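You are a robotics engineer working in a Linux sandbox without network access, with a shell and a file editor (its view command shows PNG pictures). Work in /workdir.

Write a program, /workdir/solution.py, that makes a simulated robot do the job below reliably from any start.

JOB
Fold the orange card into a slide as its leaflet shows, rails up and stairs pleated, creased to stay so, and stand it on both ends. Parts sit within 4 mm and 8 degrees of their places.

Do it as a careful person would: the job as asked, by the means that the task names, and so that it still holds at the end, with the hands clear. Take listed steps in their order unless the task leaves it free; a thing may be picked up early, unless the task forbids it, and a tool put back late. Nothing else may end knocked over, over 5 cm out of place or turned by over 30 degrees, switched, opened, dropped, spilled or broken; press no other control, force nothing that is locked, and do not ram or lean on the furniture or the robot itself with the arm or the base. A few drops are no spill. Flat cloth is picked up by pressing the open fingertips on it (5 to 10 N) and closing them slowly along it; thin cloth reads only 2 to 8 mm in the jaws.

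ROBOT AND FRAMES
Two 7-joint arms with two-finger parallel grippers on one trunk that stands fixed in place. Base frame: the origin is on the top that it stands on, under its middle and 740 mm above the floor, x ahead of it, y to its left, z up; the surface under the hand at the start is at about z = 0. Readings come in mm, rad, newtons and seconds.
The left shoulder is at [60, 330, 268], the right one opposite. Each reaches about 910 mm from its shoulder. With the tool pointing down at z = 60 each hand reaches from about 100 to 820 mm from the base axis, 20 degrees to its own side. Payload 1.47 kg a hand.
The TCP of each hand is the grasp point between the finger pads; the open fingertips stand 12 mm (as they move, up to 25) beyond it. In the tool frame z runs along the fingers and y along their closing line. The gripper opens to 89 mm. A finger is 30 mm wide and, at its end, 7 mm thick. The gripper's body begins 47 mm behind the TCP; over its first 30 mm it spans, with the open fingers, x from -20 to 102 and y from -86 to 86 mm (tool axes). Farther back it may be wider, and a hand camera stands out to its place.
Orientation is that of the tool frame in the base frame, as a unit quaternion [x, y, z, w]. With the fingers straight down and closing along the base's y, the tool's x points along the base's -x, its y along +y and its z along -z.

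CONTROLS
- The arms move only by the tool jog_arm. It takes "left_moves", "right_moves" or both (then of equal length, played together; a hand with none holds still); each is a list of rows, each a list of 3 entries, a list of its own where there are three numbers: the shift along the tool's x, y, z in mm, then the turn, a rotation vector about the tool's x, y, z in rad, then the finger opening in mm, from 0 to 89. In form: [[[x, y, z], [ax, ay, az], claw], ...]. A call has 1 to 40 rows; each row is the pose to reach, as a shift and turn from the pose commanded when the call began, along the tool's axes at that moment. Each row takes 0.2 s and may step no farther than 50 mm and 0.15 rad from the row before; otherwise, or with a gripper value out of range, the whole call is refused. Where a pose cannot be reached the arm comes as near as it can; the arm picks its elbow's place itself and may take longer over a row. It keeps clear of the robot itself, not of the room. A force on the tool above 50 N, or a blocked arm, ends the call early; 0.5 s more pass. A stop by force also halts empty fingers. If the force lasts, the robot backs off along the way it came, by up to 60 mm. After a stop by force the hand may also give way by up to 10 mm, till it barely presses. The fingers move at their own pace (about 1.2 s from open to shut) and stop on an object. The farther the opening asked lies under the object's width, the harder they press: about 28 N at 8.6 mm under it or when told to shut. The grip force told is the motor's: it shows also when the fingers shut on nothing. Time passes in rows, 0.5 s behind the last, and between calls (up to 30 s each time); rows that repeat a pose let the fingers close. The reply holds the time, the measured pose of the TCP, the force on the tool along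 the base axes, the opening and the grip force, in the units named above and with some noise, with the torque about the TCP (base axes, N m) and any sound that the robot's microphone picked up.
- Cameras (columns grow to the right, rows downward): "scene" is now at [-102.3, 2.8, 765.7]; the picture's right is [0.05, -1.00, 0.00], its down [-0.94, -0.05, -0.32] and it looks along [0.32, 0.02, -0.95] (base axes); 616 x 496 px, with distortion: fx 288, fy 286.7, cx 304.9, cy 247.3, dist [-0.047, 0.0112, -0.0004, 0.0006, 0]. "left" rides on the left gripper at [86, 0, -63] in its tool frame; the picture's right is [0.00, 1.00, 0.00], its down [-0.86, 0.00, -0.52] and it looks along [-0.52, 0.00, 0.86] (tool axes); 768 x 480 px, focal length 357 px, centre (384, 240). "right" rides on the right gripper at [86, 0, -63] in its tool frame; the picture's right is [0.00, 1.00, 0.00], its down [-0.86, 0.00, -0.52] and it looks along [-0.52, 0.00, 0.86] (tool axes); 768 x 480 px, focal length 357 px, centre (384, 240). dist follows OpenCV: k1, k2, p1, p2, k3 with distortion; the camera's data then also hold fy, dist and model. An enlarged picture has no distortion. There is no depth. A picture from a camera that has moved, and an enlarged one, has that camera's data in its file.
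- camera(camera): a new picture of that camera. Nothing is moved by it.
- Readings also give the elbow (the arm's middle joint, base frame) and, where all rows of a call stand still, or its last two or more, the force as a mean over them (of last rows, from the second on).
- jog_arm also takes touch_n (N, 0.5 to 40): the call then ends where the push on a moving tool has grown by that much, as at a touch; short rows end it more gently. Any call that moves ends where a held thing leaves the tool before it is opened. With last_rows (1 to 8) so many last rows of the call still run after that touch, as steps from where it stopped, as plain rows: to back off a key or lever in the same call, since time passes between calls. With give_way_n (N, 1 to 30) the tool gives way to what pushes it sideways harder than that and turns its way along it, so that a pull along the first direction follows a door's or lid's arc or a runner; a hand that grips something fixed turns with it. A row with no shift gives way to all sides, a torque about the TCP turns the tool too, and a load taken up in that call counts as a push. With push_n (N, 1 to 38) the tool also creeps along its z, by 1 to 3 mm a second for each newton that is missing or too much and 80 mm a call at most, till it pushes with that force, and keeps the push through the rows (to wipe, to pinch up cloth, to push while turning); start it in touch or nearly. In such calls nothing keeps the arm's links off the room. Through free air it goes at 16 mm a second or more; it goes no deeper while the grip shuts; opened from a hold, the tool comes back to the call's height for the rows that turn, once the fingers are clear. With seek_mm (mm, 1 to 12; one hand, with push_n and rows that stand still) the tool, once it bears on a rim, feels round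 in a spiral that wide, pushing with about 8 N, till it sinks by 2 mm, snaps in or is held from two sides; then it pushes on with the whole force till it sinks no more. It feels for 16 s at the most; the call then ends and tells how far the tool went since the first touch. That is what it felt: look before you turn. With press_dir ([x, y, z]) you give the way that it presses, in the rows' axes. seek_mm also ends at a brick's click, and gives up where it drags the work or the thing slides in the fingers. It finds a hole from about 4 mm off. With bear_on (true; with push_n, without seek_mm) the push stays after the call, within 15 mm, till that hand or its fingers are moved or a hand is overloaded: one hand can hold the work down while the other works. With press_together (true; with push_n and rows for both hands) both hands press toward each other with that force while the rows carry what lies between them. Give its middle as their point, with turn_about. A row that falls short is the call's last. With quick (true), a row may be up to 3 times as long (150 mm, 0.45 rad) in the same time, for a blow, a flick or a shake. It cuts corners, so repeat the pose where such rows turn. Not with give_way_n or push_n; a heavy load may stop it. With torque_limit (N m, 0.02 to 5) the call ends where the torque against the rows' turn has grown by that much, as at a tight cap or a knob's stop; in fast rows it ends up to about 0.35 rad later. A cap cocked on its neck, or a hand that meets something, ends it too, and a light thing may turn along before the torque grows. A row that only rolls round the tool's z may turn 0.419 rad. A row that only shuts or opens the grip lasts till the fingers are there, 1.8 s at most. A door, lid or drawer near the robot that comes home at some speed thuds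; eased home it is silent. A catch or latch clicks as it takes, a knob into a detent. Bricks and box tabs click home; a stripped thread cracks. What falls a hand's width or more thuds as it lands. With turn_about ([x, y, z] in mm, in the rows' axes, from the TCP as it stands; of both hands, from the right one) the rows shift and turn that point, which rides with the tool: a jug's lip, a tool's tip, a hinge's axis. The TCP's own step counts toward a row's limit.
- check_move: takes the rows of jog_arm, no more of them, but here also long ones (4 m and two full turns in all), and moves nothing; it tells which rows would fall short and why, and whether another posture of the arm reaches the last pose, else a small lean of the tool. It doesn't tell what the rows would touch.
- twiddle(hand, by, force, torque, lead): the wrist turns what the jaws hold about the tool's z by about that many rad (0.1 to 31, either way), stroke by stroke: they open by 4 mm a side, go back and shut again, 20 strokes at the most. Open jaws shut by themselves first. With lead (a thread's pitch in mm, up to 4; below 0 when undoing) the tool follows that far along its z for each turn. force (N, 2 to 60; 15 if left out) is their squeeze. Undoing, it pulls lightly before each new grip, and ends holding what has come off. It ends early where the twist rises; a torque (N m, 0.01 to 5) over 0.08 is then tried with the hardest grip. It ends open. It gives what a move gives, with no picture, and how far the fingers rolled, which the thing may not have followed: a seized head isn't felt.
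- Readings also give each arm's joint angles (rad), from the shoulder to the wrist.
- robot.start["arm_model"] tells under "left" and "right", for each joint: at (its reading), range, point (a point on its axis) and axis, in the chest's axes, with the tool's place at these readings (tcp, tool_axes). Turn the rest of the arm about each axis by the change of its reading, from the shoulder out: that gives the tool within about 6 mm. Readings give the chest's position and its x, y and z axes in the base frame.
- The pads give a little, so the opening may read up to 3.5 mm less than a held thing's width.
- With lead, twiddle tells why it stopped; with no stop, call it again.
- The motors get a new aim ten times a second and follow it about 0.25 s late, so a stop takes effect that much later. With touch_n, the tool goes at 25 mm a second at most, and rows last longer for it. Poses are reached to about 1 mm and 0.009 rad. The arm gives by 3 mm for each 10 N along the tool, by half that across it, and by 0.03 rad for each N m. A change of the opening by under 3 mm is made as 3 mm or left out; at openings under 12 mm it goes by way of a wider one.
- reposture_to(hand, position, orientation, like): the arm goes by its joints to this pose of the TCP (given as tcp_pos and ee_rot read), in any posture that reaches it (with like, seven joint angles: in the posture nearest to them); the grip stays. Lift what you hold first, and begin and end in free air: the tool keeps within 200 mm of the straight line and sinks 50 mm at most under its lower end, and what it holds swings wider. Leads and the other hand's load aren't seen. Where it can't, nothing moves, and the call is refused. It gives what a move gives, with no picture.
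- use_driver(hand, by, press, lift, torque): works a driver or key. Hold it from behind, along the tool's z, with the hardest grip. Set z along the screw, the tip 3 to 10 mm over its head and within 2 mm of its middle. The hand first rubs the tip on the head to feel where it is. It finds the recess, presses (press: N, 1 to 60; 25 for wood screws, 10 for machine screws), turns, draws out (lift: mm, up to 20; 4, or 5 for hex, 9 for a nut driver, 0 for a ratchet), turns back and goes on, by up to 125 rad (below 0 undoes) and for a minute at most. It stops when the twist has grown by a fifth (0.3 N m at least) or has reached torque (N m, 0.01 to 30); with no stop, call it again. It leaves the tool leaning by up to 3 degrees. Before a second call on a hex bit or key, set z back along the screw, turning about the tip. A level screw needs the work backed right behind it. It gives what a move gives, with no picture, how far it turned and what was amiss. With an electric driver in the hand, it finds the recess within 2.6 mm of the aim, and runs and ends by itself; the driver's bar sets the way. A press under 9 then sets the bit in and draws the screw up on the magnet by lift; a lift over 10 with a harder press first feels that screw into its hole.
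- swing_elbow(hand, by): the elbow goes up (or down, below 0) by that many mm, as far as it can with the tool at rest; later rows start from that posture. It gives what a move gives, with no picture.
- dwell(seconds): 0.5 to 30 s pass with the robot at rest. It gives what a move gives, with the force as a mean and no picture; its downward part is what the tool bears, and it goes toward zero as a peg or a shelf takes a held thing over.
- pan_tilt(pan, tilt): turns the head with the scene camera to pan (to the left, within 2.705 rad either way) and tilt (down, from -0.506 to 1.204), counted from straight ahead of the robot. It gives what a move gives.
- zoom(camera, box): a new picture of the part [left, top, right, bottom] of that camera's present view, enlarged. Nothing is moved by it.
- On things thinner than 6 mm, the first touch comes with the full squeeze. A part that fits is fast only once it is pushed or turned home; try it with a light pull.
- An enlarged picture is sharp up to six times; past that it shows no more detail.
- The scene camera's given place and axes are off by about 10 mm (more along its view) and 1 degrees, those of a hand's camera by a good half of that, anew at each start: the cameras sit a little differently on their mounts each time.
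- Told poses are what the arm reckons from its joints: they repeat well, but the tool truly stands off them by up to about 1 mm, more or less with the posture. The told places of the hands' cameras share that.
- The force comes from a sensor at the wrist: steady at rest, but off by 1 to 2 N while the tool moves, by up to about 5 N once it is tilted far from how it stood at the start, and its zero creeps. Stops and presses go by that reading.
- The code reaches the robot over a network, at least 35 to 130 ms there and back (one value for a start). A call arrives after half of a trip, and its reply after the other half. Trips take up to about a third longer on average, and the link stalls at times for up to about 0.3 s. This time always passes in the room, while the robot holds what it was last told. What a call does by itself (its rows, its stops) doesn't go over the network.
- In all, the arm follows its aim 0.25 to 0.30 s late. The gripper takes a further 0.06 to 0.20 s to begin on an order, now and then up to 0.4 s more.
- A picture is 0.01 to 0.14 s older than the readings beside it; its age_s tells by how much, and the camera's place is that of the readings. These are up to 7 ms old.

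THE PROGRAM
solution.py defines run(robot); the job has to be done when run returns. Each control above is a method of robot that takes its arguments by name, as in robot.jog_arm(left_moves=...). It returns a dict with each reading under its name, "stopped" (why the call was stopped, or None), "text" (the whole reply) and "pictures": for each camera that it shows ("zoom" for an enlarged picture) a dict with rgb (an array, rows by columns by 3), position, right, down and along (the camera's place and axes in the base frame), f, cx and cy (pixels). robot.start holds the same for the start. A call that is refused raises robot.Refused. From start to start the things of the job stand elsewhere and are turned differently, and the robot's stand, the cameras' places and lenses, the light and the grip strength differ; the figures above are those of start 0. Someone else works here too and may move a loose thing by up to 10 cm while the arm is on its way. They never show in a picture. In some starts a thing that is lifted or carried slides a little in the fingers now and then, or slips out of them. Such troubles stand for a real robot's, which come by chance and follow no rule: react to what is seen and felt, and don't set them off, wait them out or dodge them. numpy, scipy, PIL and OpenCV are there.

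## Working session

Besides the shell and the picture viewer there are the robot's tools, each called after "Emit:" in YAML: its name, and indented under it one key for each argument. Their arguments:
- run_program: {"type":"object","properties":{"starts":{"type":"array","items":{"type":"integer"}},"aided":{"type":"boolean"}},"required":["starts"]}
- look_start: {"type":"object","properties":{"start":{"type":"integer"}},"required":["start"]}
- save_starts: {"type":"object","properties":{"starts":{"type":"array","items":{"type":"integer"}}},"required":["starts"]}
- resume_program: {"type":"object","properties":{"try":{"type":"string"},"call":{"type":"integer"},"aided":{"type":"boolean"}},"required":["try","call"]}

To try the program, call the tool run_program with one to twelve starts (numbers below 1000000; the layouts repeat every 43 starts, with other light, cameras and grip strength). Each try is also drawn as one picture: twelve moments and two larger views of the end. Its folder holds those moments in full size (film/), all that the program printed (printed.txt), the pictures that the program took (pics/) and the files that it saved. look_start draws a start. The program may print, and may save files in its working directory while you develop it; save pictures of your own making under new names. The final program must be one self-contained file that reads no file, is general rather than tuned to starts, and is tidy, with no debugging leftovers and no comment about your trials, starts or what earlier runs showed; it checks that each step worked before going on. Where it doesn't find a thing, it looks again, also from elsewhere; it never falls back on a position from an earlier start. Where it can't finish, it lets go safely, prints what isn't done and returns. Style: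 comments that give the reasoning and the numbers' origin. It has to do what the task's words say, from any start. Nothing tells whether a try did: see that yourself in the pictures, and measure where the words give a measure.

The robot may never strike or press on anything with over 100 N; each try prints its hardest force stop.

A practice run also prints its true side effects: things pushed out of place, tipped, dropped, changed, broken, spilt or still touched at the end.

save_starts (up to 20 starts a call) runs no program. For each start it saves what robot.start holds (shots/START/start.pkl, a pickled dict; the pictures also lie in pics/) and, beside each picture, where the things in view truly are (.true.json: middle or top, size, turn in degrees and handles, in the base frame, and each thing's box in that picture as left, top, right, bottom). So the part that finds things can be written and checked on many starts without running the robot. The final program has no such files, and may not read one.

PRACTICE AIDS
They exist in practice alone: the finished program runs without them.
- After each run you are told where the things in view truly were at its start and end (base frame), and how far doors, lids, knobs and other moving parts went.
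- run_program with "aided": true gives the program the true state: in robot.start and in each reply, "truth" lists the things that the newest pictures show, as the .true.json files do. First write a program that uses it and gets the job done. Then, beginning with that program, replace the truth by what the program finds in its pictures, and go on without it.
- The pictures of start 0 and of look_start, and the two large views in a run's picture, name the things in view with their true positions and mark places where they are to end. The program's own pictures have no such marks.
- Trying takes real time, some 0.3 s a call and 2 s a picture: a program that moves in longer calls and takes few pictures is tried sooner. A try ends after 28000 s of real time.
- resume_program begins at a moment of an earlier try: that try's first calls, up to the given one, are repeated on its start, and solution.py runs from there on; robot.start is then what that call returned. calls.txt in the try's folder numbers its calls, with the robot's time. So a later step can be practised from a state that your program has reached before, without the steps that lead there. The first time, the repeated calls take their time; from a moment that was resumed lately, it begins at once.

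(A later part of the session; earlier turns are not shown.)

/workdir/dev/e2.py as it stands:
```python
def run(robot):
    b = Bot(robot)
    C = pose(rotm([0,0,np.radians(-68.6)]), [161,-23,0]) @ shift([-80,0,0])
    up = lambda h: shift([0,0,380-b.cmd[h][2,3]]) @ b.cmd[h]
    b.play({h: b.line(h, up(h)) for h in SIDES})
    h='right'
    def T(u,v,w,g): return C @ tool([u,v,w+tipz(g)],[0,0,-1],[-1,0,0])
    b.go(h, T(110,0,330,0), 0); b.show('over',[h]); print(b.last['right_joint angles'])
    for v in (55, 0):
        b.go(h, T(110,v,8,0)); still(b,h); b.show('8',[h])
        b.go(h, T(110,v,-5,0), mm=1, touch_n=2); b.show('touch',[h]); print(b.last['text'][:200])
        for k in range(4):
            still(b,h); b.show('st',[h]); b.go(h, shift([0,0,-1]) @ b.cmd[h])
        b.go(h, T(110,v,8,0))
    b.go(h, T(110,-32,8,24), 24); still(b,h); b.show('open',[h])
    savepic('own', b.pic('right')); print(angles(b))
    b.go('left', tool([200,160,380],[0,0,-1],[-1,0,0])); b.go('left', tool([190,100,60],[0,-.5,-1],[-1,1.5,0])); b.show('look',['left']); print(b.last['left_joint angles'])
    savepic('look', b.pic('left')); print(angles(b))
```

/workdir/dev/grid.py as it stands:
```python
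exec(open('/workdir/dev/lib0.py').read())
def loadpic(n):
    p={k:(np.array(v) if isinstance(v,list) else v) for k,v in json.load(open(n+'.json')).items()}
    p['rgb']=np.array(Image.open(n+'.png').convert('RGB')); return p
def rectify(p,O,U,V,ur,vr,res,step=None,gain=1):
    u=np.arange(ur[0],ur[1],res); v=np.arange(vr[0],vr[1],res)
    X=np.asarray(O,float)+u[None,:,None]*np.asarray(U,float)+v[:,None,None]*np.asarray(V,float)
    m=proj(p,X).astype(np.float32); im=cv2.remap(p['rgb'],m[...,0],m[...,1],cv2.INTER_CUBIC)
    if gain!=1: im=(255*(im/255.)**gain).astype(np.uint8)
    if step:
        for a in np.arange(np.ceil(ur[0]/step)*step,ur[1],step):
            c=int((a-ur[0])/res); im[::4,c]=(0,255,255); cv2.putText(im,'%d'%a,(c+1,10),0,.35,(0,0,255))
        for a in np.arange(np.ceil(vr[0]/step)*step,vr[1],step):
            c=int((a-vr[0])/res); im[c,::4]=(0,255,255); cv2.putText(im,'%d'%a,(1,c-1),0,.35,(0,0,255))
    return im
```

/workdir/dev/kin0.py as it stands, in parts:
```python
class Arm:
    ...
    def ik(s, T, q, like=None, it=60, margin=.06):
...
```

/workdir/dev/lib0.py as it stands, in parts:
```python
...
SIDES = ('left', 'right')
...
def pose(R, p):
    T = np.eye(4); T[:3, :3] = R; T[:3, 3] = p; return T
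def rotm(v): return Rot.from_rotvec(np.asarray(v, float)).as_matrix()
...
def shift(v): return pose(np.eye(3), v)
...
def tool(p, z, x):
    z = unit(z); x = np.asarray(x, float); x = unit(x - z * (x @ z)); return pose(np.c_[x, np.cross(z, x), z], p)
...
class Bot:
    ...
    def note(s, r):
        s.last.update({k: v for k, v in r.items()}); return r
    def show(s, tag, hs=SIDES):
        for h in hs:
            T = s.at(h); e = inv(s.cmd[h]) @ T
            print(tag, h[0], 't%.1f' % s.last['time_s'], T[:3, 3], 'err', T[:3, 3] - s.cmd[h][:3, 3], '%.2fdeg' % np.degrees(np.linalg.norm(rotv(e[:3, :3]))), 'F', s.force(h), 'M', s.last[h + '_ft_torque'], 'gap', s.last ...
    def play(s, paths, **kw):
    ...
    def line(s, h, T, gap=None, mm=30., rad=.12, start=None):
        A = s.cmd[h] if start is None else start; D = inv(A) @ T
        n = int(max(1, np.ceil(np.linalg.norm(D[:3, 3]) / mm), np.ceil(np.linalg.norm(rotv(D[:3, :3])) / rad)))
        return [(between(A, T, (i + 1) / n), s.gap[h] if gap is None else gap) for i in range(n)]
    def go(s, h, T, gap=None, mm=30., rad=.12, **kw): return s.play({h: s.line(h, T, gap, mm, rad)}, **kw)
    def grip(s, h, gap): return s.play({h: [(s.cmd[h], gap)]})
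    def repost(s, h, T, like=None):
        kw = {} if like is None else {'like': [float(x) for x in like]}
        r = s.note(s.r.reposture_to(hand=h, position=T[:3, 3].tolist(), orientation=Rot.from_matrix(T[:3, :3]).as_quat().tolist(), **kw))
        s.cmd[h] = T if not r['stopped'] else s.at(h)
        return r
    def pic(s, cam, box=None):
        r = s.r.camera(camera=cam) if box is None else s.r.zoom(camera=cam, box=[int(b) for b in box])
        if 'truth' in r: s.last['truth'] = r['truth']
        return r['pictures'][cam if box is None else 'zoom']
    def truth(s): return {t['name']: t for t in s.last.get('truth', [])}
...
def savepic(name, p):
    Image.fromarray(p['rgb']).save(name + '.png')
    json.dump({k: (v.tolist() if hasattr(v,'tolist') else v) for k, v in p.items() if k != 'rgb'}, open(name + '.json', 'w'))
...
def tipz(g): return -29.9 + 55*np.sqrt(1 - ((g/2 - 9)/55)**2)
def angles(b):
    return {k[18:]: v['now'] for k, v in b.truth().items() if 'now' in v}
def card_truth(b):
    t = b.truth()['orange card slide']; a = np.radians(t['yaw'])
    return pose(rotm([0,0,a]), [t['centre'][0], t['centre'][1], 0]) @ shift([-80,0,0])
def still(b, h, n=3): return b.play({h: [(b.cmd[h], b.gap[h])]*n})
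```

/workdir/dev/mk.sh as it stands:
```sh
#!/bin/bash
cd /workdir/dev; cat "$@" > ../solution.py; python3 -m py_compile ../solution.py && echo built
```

View /tmp/m.png

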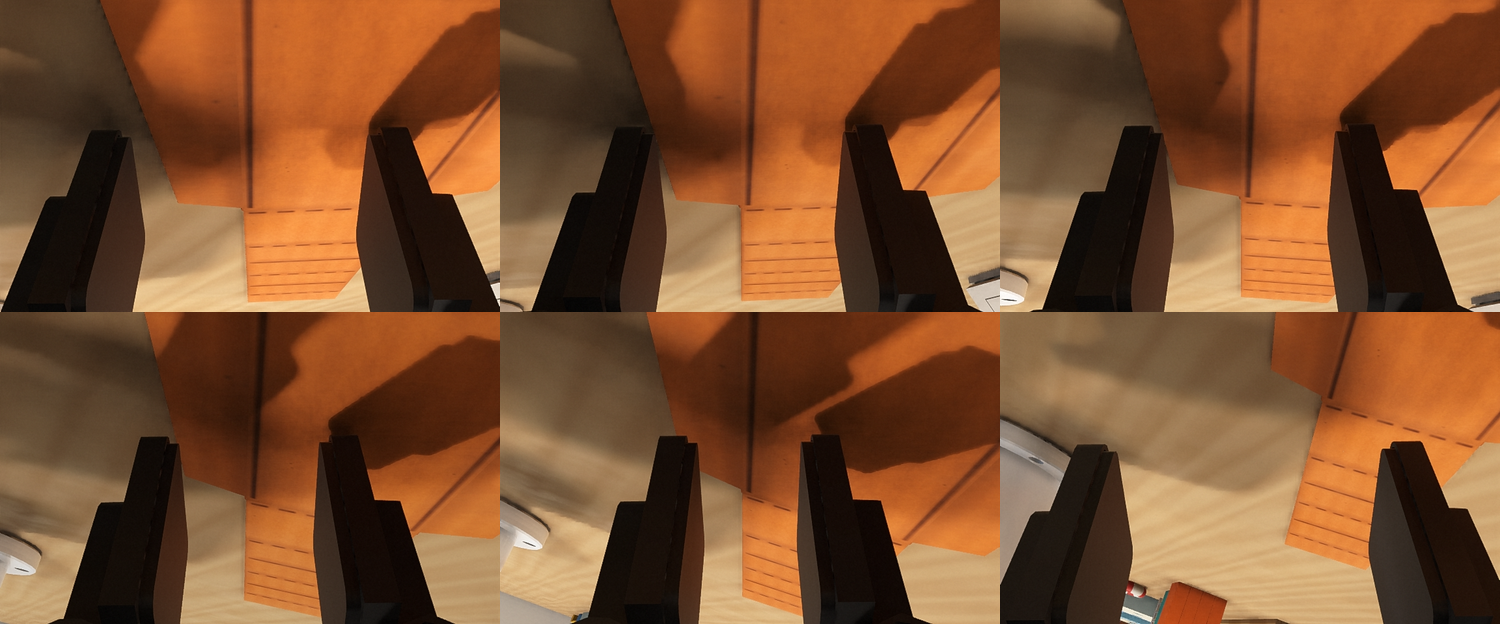

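```bash
cd /workdir/dev; cat > e3.py <<'EOF'
def run(robot):
    b = Bot(robot); h='right'; b.gap[h]=24
    s=-1
    def T(v1,w,th,g,u=95):
        th=np.radians(th); d=np.array([0,s*np.cos(th),np.sin(th)]); z=np.array([0,s*np.sin(th),-np.cos(th)])
        Q=np.array([u,s*v1,w+max(0,-7*np.sin(th))])+d*7
        return C @ tool(Q+d*g/2-z*tipz(g),z,[-1,0,0])
    k=[0]
    def snap(tag):
        savepic('s%02d'%k[0], b.pic('right')); k[0]+=1; a=angles(b); b.show(tag+' [%s %s]'%(a.get('near rail'),a.get('far rail')),[h])
    for (w,over,n,thm) in ((-1.5,4,2,9),(-2.5,5,2,9),(-1.5,7,2,9),(-3.5,5,2,9),(-2.5,5,6,9),(-2.5,3,2,9)):
        b.pic('right'); C=card_truth(b); print('trial',w,over,n,thm)
        v1,g0,th0=-7,45,-2.2
        b.go(h,T(v1,6,th0,g0),g0); b.go(h,T(v1,w,th0,g0),mm=2)
        g1=41-over
        b.play({h:[(T(v1+2,w,th0,g1),g1)]*2}); snap(' close')
        rows=[]
        for i in range(1,n+1):
            th=th0+(thm-th0)*i/n; rows.append((T(v1+2,w,th,g1-3*i/n),g1-3*i/n))
        b.play({h:rows}); snap(' up')
        if angles(b)['near rail']>15: break
        b.go(h,T(v1,30,thm,45),45,mm=8)
        if b.last['stopped']: b.go(h,T(v1,30,thm,45),45,mm=8)
    else: return
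    for th,g in ((13,28),(17,22),(17,14)):
        b.go(h,T(v1+2+(g1-g)*.3,w,th,g),g); snap(' more')
    b.play({h:[(T(v1+8,w,17,50),50)]*2}); snap(' open')
    b.go(h,T(v1+8,30,17,50),50,mm=8); snap(' rel')
    b.note(robot.dwell(seconds=10)); snap('10s')
EOF
./mk.sh lib0.py e3.py
```

```text
built
```

Emit:
resume_program:
  try: "007_start0"
  call: 28
  aided: true

```text
start 0: the program ran to its end; ended at 77 s after 48 calls; force stops 4, the hardest at 50 N; side effects: none; picture: runs/013_start0/film.png
truly, at the start (base frame, mm): orange card slide middle [161.0, -23.0, 1.0], turned -69.0 degrees; slide leaflet middle [401.0, 15.0, 133.0], turned -84.0 degrees; orange card slide bottom riser middle [252.0, -255.0, 1.0], turned to -0.0 degrees (shut -94.0, open 0.0); orange card slide lower tread middle [242.0, -229.0, 1.0], turned to -0.0 degrees (shut 94.0, open 0.0); orange card slide middle riser middle [232.0, -203.0, 1.0], turned to -0.0 degrees (shut -94.0, open 0.0); orange card slide upper tread middle [221.0, -177.0, 1.0], turned to -0.0 degrees (shut 94.0, open 0.0); orange card slide top riser middle [211.0, -151.0, 1.0], turned to -0.0 degrees (shut -94.0, open 0.0); orange card slide platform middle [198.0, -118.0, 1.0], turned to -0.0 degrees (shut -42.0, open 0.0); water chute middle [438.0, -667.0, 48.0], turned -90.0 degrees; tower staircase middle [275.0, -600.0, 35.0], turned -90.0 degrees; wooden parts holder middle [410.0, -675.0, 44.0], turned -90.0 degrees
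truly, at the end (base frame, mm): orange card slide middle [197.0, -1.0, 1.0], turned -72.0 degrees; orange card slide near rail middle [167.0, -12.0, 1.0], turned to 0.0 degrees (shut 92.0, open 0.0); orange card slide far rail middle [228.0, 8.0, 1.0], turned to 1.5 degrees (shut 92.0, open 0.0); orange card slide platform middle [229.0, -98.0, 1.0], turned to 0.3 degrees (shut -42.0, open 0.0); orange card slide top riser middle [240.0, -132.0, 1.0], turned to -0.2 degrees (shut -94.0, open 0.0); orange card slide upper tread middle [248.0, -159.0, 1.0], turned to -0.2 degrees (shut 94.0, open 0.0); orange card slide middle riser middle [257.0, -186.0, 1.0], turned to -0.1 degrees (shut -94.0, open 0.0); orange card slide lower tread middle [265.0, -212.0, 1.0], turned to -0.0 degrees (shut 94.0, open 0.0); slide leaflet middle [401.0, 15.0, 133.0], turned -84.0 degrees; orange card slide bottom riser middle [274.0, -239.0, 1.0], turned to 0.0 degrees (shut -94.0, open 0.0)
truly, parts that move: orange card slide bottom riser turns from -94 (shut) to 0 (open) degrees: -0 at the start, -0 to -0 on the way, 0 at the end; orange card slide lower tread turns from 94 (shut) to 0 (open) degrees: -0 at the start, -0 to -0 on the way, -0 at the end; orange card slide middle riser turns from -94 (shut) to 0 (open) degrees: -0 at the start, -0.1 to -0 on the way, -0.1 at the end; orange card slide upper tread turns from 94 (shut) to 0 (open) degrees: -0 at the start, -0.2 to -0 on the way, -0.2 at the end; orange card slide top riser turns from -94 (shut) to 0 (open) degrees: -0 at the start, -0.4 to -0 on the way, -0.2 at the end; orange card slide platform turns from -42 (shut) to 0 (open) degrees: -0 at the start, -0 to 0.4 on the way, 0.3 at the end; orange card slide near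 rail turns from 92 (shut) to 0 (open) degrees: 0 at the start, 0 to 1.5 on the way, 0 at the end; orange card slide far rail turns from 92 (shut) to 0 (open) degrees: 0 at the start, 0 to 1.5 on the way, 1.5 at the end
trial -1.5 4 2 9
 close [-0.0 0.1] r t38.6 [146.1 -42.1  25. ] err [-0.28  1.58  2.95] 0.23deg F [-2.6 -4.6 13.3] M [0.03, -0.02, 0.04] gap 39.6 7.9 
 up [1.2 0.1] r t40.3 [154.7 -38.4  28.8] err [0. 0. 0.] 0.00deg F [-0.2 -1.3  3. ] M [0.09, -0.07, -0.02] gap 33.1 0.1 stopped in row 2 (right hand): the held thing left the tool; the commanded pose is now the
trial -2.5 5 2 9
 close [0.8 0.1] r t45.7 [150.  -40.6  25.2] err [-0.85  0.9   4.05] 0.39deg F [-3.7 -6.8 18.9] M [0.0, -0.06, 0.03] gap 40.0 11.3 
 up [1.0 0.2] r t47.0 [152.5 -39.7  26.3] err [0. 0. 0.] 0.00deg F [ 1.1 -1.6  5.8] M [0.04, -0.19, 0.0] gap 32.0 0.3 stopped in row 2 (right hand): the force on the tool passed its limit at 50 N (the reading
trial -1.5 7 2 9
 close [-0.0 0.2] r t52.2 [161.  -34.   25.3] err [-1.05  1.67  2.96] 0.33deg F [-3.  -4.1 12.9] M [-0.02, -0.05, -0.02] gap 36.3 7.5 
 up [1.5 1.3] r t53.5 [161.9 -33.6  26. ] err [0. 0. 0.] 0.00deg F [ 0.4 -2.7  6.1] M [0.06, -0.18, -0.03] gap 31.5 2.5 stopped in row 2 (right hand): the force on the tool passed its limit at 50 N (the reading
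trial -3.5 5 2 9
 close [0.6 1.3] r t58.9 [166.3 -31.9  25.2] err [-0.81  1.09  5.05] 0.29deg F [-4.3 -9.5 23. ] M [-0.06, -0.04, 0.16] gap 39.6 13.1 
 up [0.6 1.3] r t60.1 [168.9 -29.3  26. ] err [0. 0. 0.] 0.00deg F [-0.5 -1.3  2.3] M [0.11, -0.09, -0.02] gap 33.1 0.1 stopped in row 2 (right hand): the force on the tool passed its limit at 50 N (the reading
trial -2.5 5 6 9
 close [0.7 1.3] r t65.6 [175.5 -26.5  25.1] err [0.39 1.49 3.95] 0.40deg F [-2.8 -4.9 17.7] M [-0.02, 0.0, -0.12] gap 38.0 4.8 
 up [1.3 1.3] r t67.6 [181.6 -23.5  28. ] err [0. 0. 0.] 0.00deg F [ 2.  -2.7  8.5] M [-0.01, -0.25, -0.08] gap 23.7 0.9 stopped in row 6 (right hand): the force on the tool passed its limit at 50 N (the reading
trial -2.5 3 2 9
 close [1.3 1.3] r t73.0 [178.8 -23.6  24.7] err [-1.    0.44  3.76] 0.65deg F [-1.9 -7.4 19.9] M [-0.05, 0.13, 0.05] gap 40.5 5.0 
 up [0.0 1.5] r t74.9 [186.  -20.6  28.3] err [0. 0. 0.] 0.00deg F [-0.3 -1.6  3.3] M [0.07, -0.14, -0.02] gap 34.0 0.0 stopped in row 2 (right hand): the held thing left the tool; the commanded pose is now the
```

```bash
cd /workdir/runs/013_start0; head -8 printed.txt
```

```text
trial -1.5 4 2 9
 close [-0.0 0.1] r t38.6 [146.1 -42.1  25. ] err [-0.28  1.58  2.95] 0.23deg F [-2.6 -4.6 13.3] M [0.03, -0.02, 0.04] gap 39.6 7.9 
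 up [1.2 0.1] r t40.3 [154.7 -38.4  28.8] err [0. 0. 0.] 0.00deg F [-0.2 -1.3  3. ] M [0.09, -0.07, -0.02] gap 33.1 0.1 stopped in row 2 (right hand): the held thing left the tool; the commanded pose is now the
trial -2.5 5 2 9
 close [0.8 0.1] r t45.7 [150.  -40.6  25.2] err [-0.85  0.9   4.05] 0.39deg F [-3.7 -6.8 18.9] M [0.0, -0.06, 0.03] gap 40.0 11.3 
 up [1.0 0.2] r t47.0 [152.5 -39.7  26.3] err [0. 0. 0.] 0.00deg F [ 1.1 -1.6  5.8] M [0.04, -0.19, 0.0] gap 32.0 0.3 stopped in row 2 (right hand): the force on the tool passed its limit at 50 N (the reading
trial -1.5 7 2 9
 close [-0.0 0.2] r t52.2 [161.  -34.   25.3] err [-1.05  1.67  2.96] 0.33deg F [-3.  -4.1 12.9] M [-0.02, -0.05, -0.02] gap 36.3 7.5 
```

```bash
cd /workdir/dev
cat > /tmp/k.py <<'EOF'
exec(open('/workdir/dev/grid.py').read())
ims=[]
for i in (0,8,12,16,24,15,9,19,25,26,4,30):
    s=pickle.load(open(f'/workdir/shots/{i}/start.pkl','rb')); p=s['pictures']['scene']
    im=rectify(p,[0,0,0],[0,-1,0],[-1,0,0],(-600,600),(-600,300),3,100); cv2.putText(im,str(i),(10,40),0,1,(255,0,0),2); ims.append(im)
Image.fromarray(np.vstack([np.hstack(ims[i:i+4]) for i in (0,4,8)])).save('/tmp/m.png')
EOF
python3 /tmp/k.py
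```

```text
(no output)
```

View /tmp/m.png

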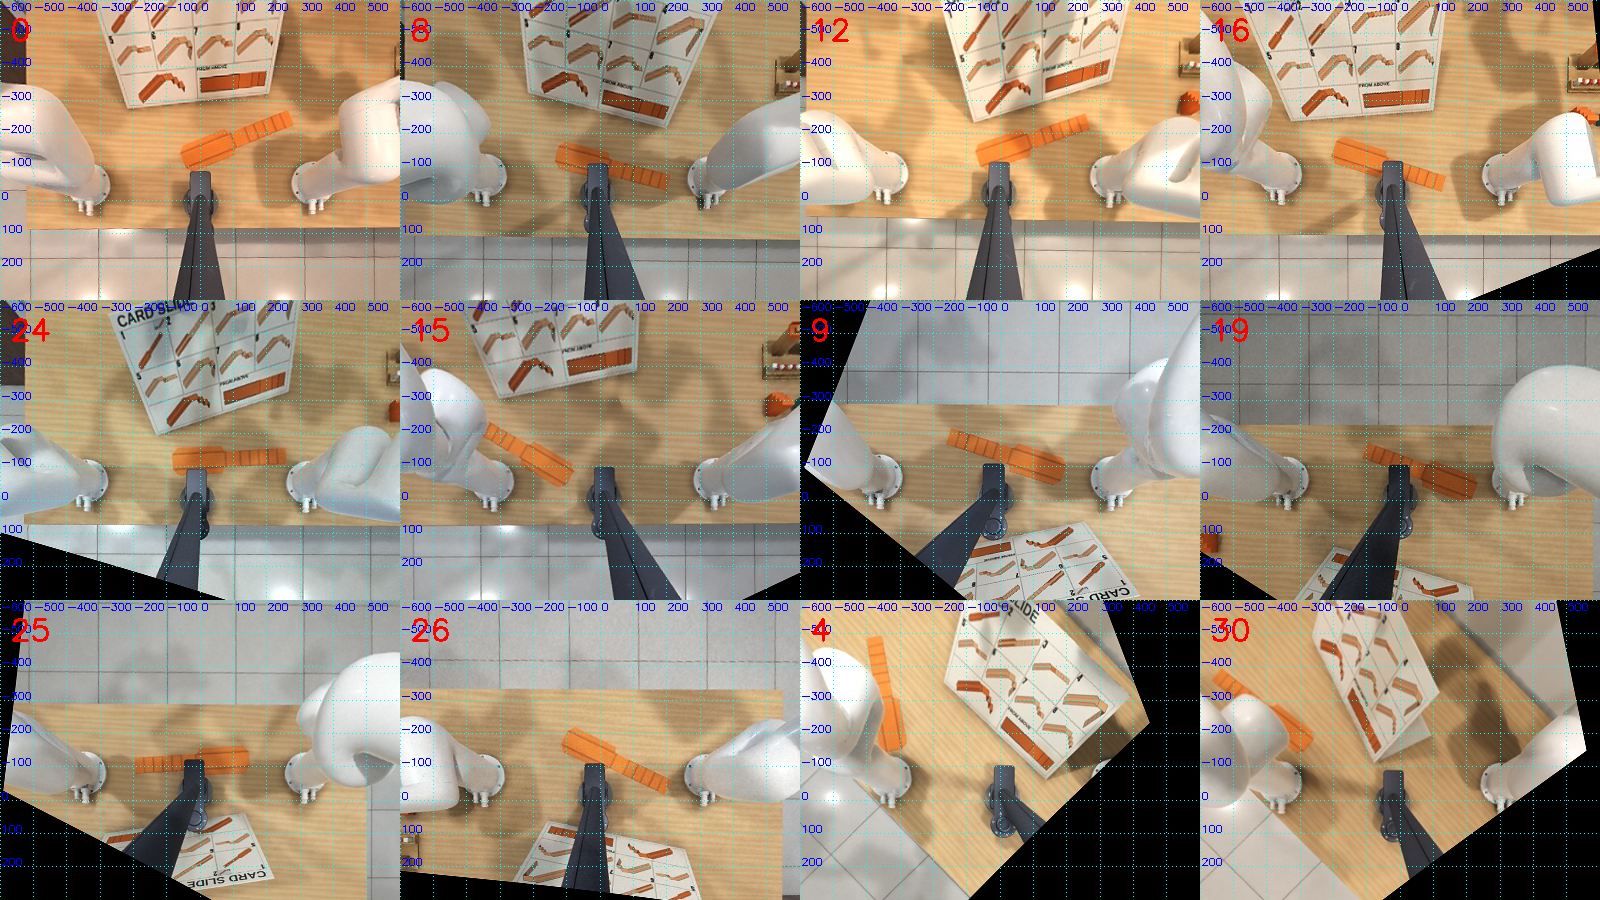

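```bash
cd /workdir/dev
cat > e4.py <<'EOF'
def card2(x,y,deg): return pose(rotm([0,0,np.radians(deg)]), [x,y,0])
def run(robot):
    b = Bot(robot); AL=Arm(robot.start,'left'); AR=Arm(robot.start,'right')
    C = card_truth(b); print(C[:3,3])
    up = lambda h: shift([0,0,380-b.cmd[h][2,3]]) @ b.cmd[h]
    b.play({h: b.line(h, up(h)) for h in SIDES})
    b.go('right', tool([380,-300,420],[0,0,-1],[-1,0,0]))
    h='left'; g=20
    H=lambda w: tool([70,0,w+tipz(g)],[0,0,-1],[-1,0,0])
    b.go(h, C@H(150), g); b.go(h, C@H(8)); b.go(h, C@H(0.3), mm=2); still(b,h); b.show('press',[h]); print(b.last['left_joint angles'])
    C2=card2(365,180,-125)
    b.go(h, C2@H(0.3), mm=12); b.show('dragged',[h]); print(b.last['left_joint angles'])
    b.go(h, C2@H(120)); b.pic('left'); b.pic('scene'); C3=card_truth(b); print(C3[:3,3], b.truth()['orange card slide'])
    G=lambda u,w=0.9: C3@tool([u-24.4,0,w],[1,0,0],[0,1,0])
    q,e=AL.ik(G(-40),np.array(b.last['left_joint angles'])); print(q,e)
    b.repost(h, G(-60,120)); b.show('rep',[h]); print(b.last['left_joint angles'])
    b.go(h, G(-20), 20); savepic('pre', b.pic('left')); b.show('pre',[h])
    b.go(h, G(25), mm=8); b.show('in',[h]); b.grip(h,0); still(b,h); b.show('shut',[h])
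    b.go(h, G(25,60), mm=10); b.show('lift',[h]); savepic('lift', b.pic('left')); b.pic('scene'); print(angles(b))
    b.go(h, G(25,340)); b.pic('left'); print(angles(b))
    S=tool([330,170,340],[-.3,-.95,0],[0,0,1]); 
    b.go(h, S); b.show('station',[h]); print(b.last['left_joint angles']); savepic('st', b.pic('left')); print(angles(b)); print(b.last['text'][-400:])
EOF
./mk.sh lib0.py kin0.py e4.py
```

```text
built
```

Emit:
run_program:
  starts: [26]
  aided: true

```text
start 26: the program ran to its end; ended at 31 s after 23 calls; force stops 2, the hardest at 71 N; side effects: none; picture: runs/014_start26/film.png
truly, at the start (base frame, mm): orange card slide middle [141.0, 19.0, 1.0], turned -116.0 degrees; orange card slide far rail middle [170.0, 4.0, 1.0], turned to 0.0 degrees (shut 92.0, open 0.0); orange card slide platform middle [97.0, -73.0, 1.0], turned to -0.0 degrees (shut -42.0, open 0.0); orange card slide near rail middle [111.0, 32.0, 1.0], turned to 0.0 degrees (shut 92.0, open 0.0); orange card slide top riser middle [81.0, -106.0, 1.0], turned to -0.0 degrees (shut -94.0, open 0.0); orange card slide upper tread middle [69.0, -131.0, 1.0], turned to -0.0 degrees (shut 94.0, open 0.0)
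truly, at the end (base frame, mm): orange card slide middle [164.0, 32.0, 1.0], turned -118.0 degrees; orange card slide far rail middle [193.0, 16.0, 1.0], turned to 0.0 degrees (shut 92.0, open 0.0); orange card slide near rail middle [135.0, 46.0, 1.0], turned to 1.0 degrees (shut 92.0, open 0.0)
truly, parts that move: orange card slide far rail turns from 92 (shut) to 0 (open) degrees: 0 at the start, 0 to 0 on the way, 0 at the end; orange card slide platform turns from -42 (shut) to 0 (open) degrees: -0 at the start, -0 to -0 on the way, 0 at the end; orange card slide near rail turns from 92 (shut) to 0 (open) degrees: 0 at the start, 0 to 1 on the way, 1 at the end; orange card slide top riser turns from -94 (shut) to 0 (open) degrees: -0 at the start, -0 to -0 on the way, -0 at the end; orange card slide upper tread turns from 94 (shut) to 0 (open) degrees: -0 at the start, -0 to -0 on the way, -0 at the end; orange card slide middle riser turns from -94 (shut) to 0 (open) degrees: -0 at the start, -0 to -0 on the way, 0 at the end; orange card slide lower tread turns from 94 (shut) to 0 (open) degrees: -0 at the start, -0 to -0 on the way, 0 at the end; orange card slide bottom riser turns from -94 (shut) to 0 (open) degrees: -0 at the start, -0 to -0 on the way, 0 at the end
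[176.07  90.9    0.  ]
press l t11.5 [146.   27.6  26.8] err [ 0.62 -0.39  1.41] 0.01deg F [0.  1.1 5.6] M [0.13, -0.03, 0.01] gap 19.6 0.2 
[2.717, -1.124, -1.583, 2.681, -1.372, 1.168, -2.953]
dragged l t12.9 [180.6  46.3  26.8] err [-144.25  -76.36    1.41] 7.52deg F [0.1 0.3 5.2] M [0.07, -0.1, 0.05] gap 19.6 0.1 
[2.576, -1.674, -1.543, 2.693, -1.59, 1.674, -3.067]
[201.56 102.64   0.  ] {'name': 'orange card slide', 'centre': [164.0, 32.0, 1.0], 'size': [160.0, 48.0, 2.0], 'yaw': -118.0, 'tilt': 0, 'foot_top_z': [0.0, 2.0]}
[ 2.05 -1.96 -2.1   1.74 -2.99 -1.35 -2.99] 1.0304877085759636
rep l t17.8 [240.8 177.6 119.9] err [-0.38  0.44 -0.1 ] 0.01deg F [0.1 1.5 0.7] M [0.09, -0.04, 0.12] gap 19.6 0.1 
[0.36, 0.473, -0.569, 2.55, 0.948, 1.878, -1.569]
pre l t19.2 [232.  157.4  57.7] err [0. 0. 0.] 0.00deg F [-0.3  0.7  6. ] M [0.26, -0.07, 0.05] gap 16.1 0.1 stopped in row 5 (left hand): the force on the tool passed its limit at 64 N (the readings
in l t20.7 [233.  154.4  56.6] err [0. 0. 0.] 0.00deg F [1.2 3.1 5.5] M [0.41, -0.21, 0.08] gap 19.9 0.1 stopped in row 4 (left hand): the force on the tool passed its limit at 71 N (the readings
shut l t22.9 [231.  153.2  55.8] err [-2.  -1.2 -0.8] 2.04deg F [0.3 1.6 0.2] M [0.01, 0.0, 0.09] gap 0.0 23.1 
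lift l t24.9 [199.5 101.2  61.4] err [-1.78 -0.91  1.4 ] 2.03deg F [0.4 1.8 0.6] M [0.08, -0.02, 0.09] gap 0.0 23.2 
{'near rail': 1.0, 'far rail': 0.0, 'platform': 0.0, 'top riser': -0.0, 'upper tread': -0.0, 'middle riser': 0.0, 'lower tread': 0.0, 'bottom riser': 0.0}
{'near rail': 1.0, 'far rail': 0.0, 'platform': 0.0, 'top riser': -0.0, 'upper tread': -0.0, 'middle riser': 0.0}
station l t31.2 [332.6 177.7 337.6] err [ 2.6  7.7 -2.4] 1.95deg F [0.2 1.9 0.7] M [0.1, -0.02, 0.08] gap 0.0 23.0 
[0.504, -0.19, -0.789, 2.468, 1.086, 1.922, -2.368]
{'far rail': 0.0, 'near rail': 1.0}
 -0.01, 0.0]
right_finger_gap: 88.9
right_gripper_force: 0.1
right_joint angles: [0.496, -0.501, -0.271, 1.936, -0.129, 1.689, -2.899]
right_elbow: [-17.9, -387.9, 548.9]
left joints allow a turn about the tool's z of: [0.698, -5.411]
chest position: [0.0, 0.0, 268.1]
chest axes: [[1.0, 0.0, 0.0], [0.0, 1.0, 0.0], [0.0, 0.0, 1.0]]
head pan, tilt: [-0.12, 1.119]
stops so far: 2, the hardest at 71 N
```

```bash
cd /workdir && ls dev runs && cat dev/lib0.py && cat dev/kin0.py && cat dev/e4.py && cat dev/mk.sh
```

```text
dev:
e1.py
e2.py
e3.py
e4.py
grid.py
kin0.py
lib0.py
mk.sh
mont.py

runs:
001_start0
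004_start0
005_start0
006_start0
007_start0
008_start0
009_start0
010_start0
011_start0
012_start0
013_start0
014_start26
import numpy as np, cv2, pickle, json, time
from scipy.spatial.transform import Rotation as Rot
from PIL import Image
np.set_printoptions(precision=2, suppress=True, linewidth=160)
SIDES = ('left', 'right')
def unit(v):
    v = np.asarray(v, float); return v / np.linalg.norm(v)
def pose(R, p):
    T = np.eye(4); T[:3, :3] = R; T[:3, 3] = p; return T
def rotm(v): return Rot.from_rotvec(np.asarray(v, float)).as_matrix()
def rotv(R): return Rot.from_matrix(R).as_rotvec()
def inv(T): return pose(T[:3, :3].T, -T[:3, :3].T @ T[:3, 3])
def shift(v): return pose(np.eye(3), v)
def about(p, axis, a):
    R = rotm(unit(axis) * a); p = np.asarray(p, float); return pose(R, p - R @ p)
def tool(p, z, x):
    z = unit(z); x = np.asarray(x, float); x = unit(x - z * (x @ z)); return pose(np.c_[x, np.cross(z, x), z], p)
def between(A, B, s):
    return pose(A[:3, :3] @ rotm(s * rotv(A[:3, :3].T @ B[:3, :3])), A[:3, 3] + s * (B[:3, 3] - A[:3, 3]))
class Bot:
    def __init__(s, robot):
        s.r = robot; s.last = dict(robot.start); s.n = 0
        if 'left_tcp_pos' not in s.last: s.last.update(robot.dwell(seconds=.5))
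        s.cmd = {h: s.at(h) for h in SIDES}
        s.gap = {h: min(89., s.last[h + '_finger_gap']) for h in SIDES}
    def at(s, h): return pose(Rot.from_quat(s.last[h + '_ee_rot']).as_matrix(), s.last[h + '_tcp_pos'])
    def force(s, h): return np.array(s.last[h + '_ft_force'])
    def note(s, r):
        s.last.update({k: v for k, v in r.items()}); return r
    def show(s, tag, hs=SIDES):
        for h in hs:
            T = s.at(h); e = inv(s.cmd[h]) @ T
            print(tag, h[0], 't%.1f' % s.last['time_s'], T[:3, 3], 'err', T[:3, 3] - s.cmd[h][:3, 3], '%.2fdeg' % np.degrees(np.linalg.norm(rotv(e[:3, :3]))), 'F', s.force(h), 'M', s.last[h + '_ft_torque'], 'gap', s.last[h + '_finger_gap'], s.last[h + '_gripper_force'], (s.last['stopped'] or '').split('\n')[0][:90])
    def play(s, paths, **kw):
        n = max(len(p) for p in paths.values())
        paths = {h: p + [p[-1]] * (n - len(p)) for h, p in paths.items()}
        for i in range(0, n, 40):
            args = {}
            for h, p in paths.items():
                rows = []
                for T, g in p[i:i + 40]:
                    D = inv(s.cmd[h]) @ T
                    rows.append([D[:3, 3].tolist(), rotv(D[:3, :3]).tolist(), float(g)])
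                args[h + '_moves'] = rows
            r = s.note(s.r.jog_arm(**args, **kw))
            for h, p in paths.items():
                s.cmd[h], s.gap[h] = p[min(i + 40, n) - 1]
                if r['stopped']: s.cmd[h] = s.at(h)
            if r['stopped']: break
        return r
    def line(s, h, T, gap=None, mm=30., rad=.12, start=None):
        A = s.cmd[h] if start is None else start; D = inv(A) @ T
        n = int(max(1, np.ceil(np.linalg.norm(D[:3, 3]) / mm), np.ceil(np.linalg.norm(rotv(D[:3, :3])) / rad)))
        return [(between(A, T, (i + 1) / n), s.gap[h] if gap is None else gap) for i in range(n)]
    def go(s, h, T, gap=None, mm=30., rad=.12, **kw): return s.play({h: s.line(h, T, gap, mm, rad)}, **kw)
    def grip(s, h, gap): return s.play({h: [(s.cmd[h], gap)]})
    def repost(s, h, T, like=None):
        kw = {} if like is None else {'like': [float(x) for x in like]}
        r = s.note(s.r.reposture_to(hand=h, position=T[:3, 3].tolist(), orientation=Rot.from_matrix(T[:3, :3]).as_quat().tolist(), **kw))
        s.cmd[h] = T if not r['stopped'] else s.at(h)
        return r
    def pic(s, cam, box=None):
        r = s.r.camera(camera=cam) if box is None else s.r.zoom(camera=cam, box=[int(b) for b in box])
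        if 'truth' in r: s.last['truth'] = r['truth']
        return r['pictures'][cam if box is None else 'zoom']
    def truth(s): return {t['name']: t for t in s.last.get('truth', [])}
CAM = pose(np.c_[[0,1.,0], unit([-.856,0,-.517]), unit([-.517,0,.856])], [86.,0,-63])
def cam_tool(target, along, dist, down):
    a = unit(along); d = np.asarray(down, float); d = unit(d - a*(d@a))
    return pose(np.c_[np.cross(d,a), d, a], np.asarray(target,float) - a*dist) @ inv(CAM)
def savepic(name, p):
    Image.fromarray(p['rgb']).save(name + '.png')
    json.dump({k: (v.tolist() if hasattr(v,'tolist') else v) for k, v in p.items() if k != 'rgb'}, open(name + '.json', 'w'))
def proj(p, X):
    d = np.asarray(X, float) - p['position']; z = d @ p['along']; x = d @ p['right'] / z; y = d @ p['down'] / z
    if 'dist' in p:
        k1, k2, p1, p2, k3 = p['dist']; r = x*x + y*y; g = 1 + r*(k1 + r*(k2 + r*k3))
        x, y = x*g + 2*p1*x*y + p2*(r + 2*x*x), y*g + p1*(r + 2*y*y) + 2*p2*x*y
    return np.stack([p['cx'] + p['f']*x, p['cy'] + p.get('fy', p['f'])*y], -1)
def zoom_at(b, cam, full, X, w):
    u, v = proj(full, X); h = w * full['rgb'].shape[0] / full['rgb'].shape[1]
    return b.pic(cam, [u - w/2, v - h/2, u + w/2, v + h/2])
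def tipz(g): return -29.9 + 55*np.sqrt(1 - ((g/2 - 9)/55)**2)
def angles(b):
    return {k[18:]: v['now'] for k, v in b.truth().items() if 'now' in v}
def card_truth(b):
    t = b.truth()['orange card slide']; a = np.radians(t['yaw'])
    return pose(rotm([0,0,a]), [t['centre'][0], t['centre'][1], 0]) @ shift([-80,0,0])
def still(b, h, n=3): return b.play({h: [(b.cmd[h], b.gap[h])]*n})
class Arm:
    def __init__(s, start, h):
        m = start['arm_model'][h]; C = pose(np.array(start['chest axes']).T, start['chest position'])
        T = np.eye(4); s.p = []; s.a = []
        for i in range(7):
            W = C @ T
            s.p.append(W[:3, :3] @ m['point'][i] + W[:3, 3]); s.a.append(unit(W[:3, :3] @ m['axis'][i]))
            T = T @ about(m['point'][i], m['axis'][i], -m['at'][i])
        s.T0 = C @ T @ pose(Rot.from_matrix(np.array(m['tool_axes']).T).as_matrix(), m['tcp'])
        s.p = np.array(s.p); s.a = np.array(s.a); s.lo, s.hi = np.array(m['range']).T
        s.K = np.array([[[0, -a[2], a[1]], [a[2], 0, -a[0]], [-a[1], a[0], 0]] for a in s.a]); s.K2 = s.K @ s.K
    def fk(s, q):
        Rs = np.eye(3) + np.sin(q)[:, None, None] * s.K + (1 - np.cos(q))[:, None, None] * s.K2
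        R = np.eye(3); t = np.zeros(3); P = np.empty((7, 3)); A = np.empty((7, 3))
        for i in range(7):
            P[i] = R @ s.p[i] + t; A[i] = R @ s.a[i]
            R = R @ Rs[i]; t = P[i] - R @ s.p[i]
        return pose(R, t) @ s.T0, P, A
    def ik(s, T, q, like=None, it=60, margin=.06):
        q = np.array(q, float)
        for k in range(it):
            E, P, A = s.fk(q)
            e = np.r_[(T[:3, 3] - E[:3, 3]) / 300, rotv(T[:3, :3] @ E[:3, :3].T)]
            J = np.r_[np.cross(A, E[:3, 3] - P).T / 300, A.T]
            Ji = J.T @ np.linalg.inv(J @ J.T + 1e-4 * np.eye(6) + .05 * (e @ e) * np.eye(6))
            d = Ji @ e
            if like is not None and k < it - 10: d += .3 * (np.eye(7) - Ji @ J) @ (like - q)
            elif e @ e < 1e-8: break
            q = np.clip(q + d * min(1, .4 / (abs(d).max() + 1e-9)), s.lo + margin, s.hi - margin)
        return q, np.linalg.norm(e)
    def all(s, T, n=30, seed=0):
        rg = np.random.default_rng(seed); out = []
        for k in range(n):
            q, e = s.ik(T, rg.uniform(s.lo * .7, s.hi * .7))
            if e < 1e-3: out.append(q)
        return out
def card2(x,y,deg): return pose(rotm([0,0,np.radians(deg)]), [x,y,0])
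def run(robot):
    b = Bot(robot); AL=Arm(robot.start,'left'); AR=Arm(robot.start,'right')
    C = card_truth(b); print(C[:3,3])
    up = lambda h: shift([0,0,380-b.cmd[h][2,3]]) @ b.cmd[h]
    b.play({h: b.line(h, up(h)) for h in SIDES})
    b.go('right', tool([380,-300,420],[0,0,-1],[-1,0,0]))
    h='left'; g=20
    H=lambda w: tool([70,0,w+tipz(g)],[0,0,-1],[-1,0,0])
    b.go(h, C@H(150), g); b.go(h, C@H(8)); b.go(h, C@H(0.3), mm=2); still(b,h); b.show('press',[h]); print(b.last['left_joint angles'])
    C2=card2(365,180,-125)
    b.go(h, C2@H(0.3), mm=12); b.show('dragged',[h]); print(b.last['left_joint angles'])
    b.go(h, C2@H(120)); b.pic('left'); b.pic('scene'); C3=card_truth(b); print(C3[:3,3], b.truth()['orange card slide'])
    G=lambda u,w=0.9: C3@tool([u-24.4,0,w],[1,0,0],[0,1,0])
    q,e=AL.ik(G(-40),np.array(b.last['left_joint angles'])); print(q,e)
    b.repost(h, G(-60,120)); b.show('rep',[h]); print(b.last['left_joint angles'])
    b.go(h, G(-20), 20); savepic('pre', b.pic('left')); b.show('pre',[h])
    b.go(h, G(25), mm=8); b.show('in',[h]); b.grip(h,0); still(b,h); b.show('shut',[h])
    b.go(h, G(25,60), mm=10); b.show('lift',[h]); savepic('lift', b.pic('left')); b.pic('scene'); print(angles(b))
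    b.go(h, G(25,340)); b.pic('left'); print(angles(b))
    S=tool([330,170,340],[-.3,-.95,0],[0,0,1]); 
    b.go(h, S); b.show('station',[h]); print(b.last['left_joint angles']); savepic('st', b.pic('left')); print(angles(b)); print(b.last['text'][-400:])
#!/bin/bash
cd /workdir/dev; cat "$@" > ../solution.py; python3 -m py_compile ../solution.py && echo built
```

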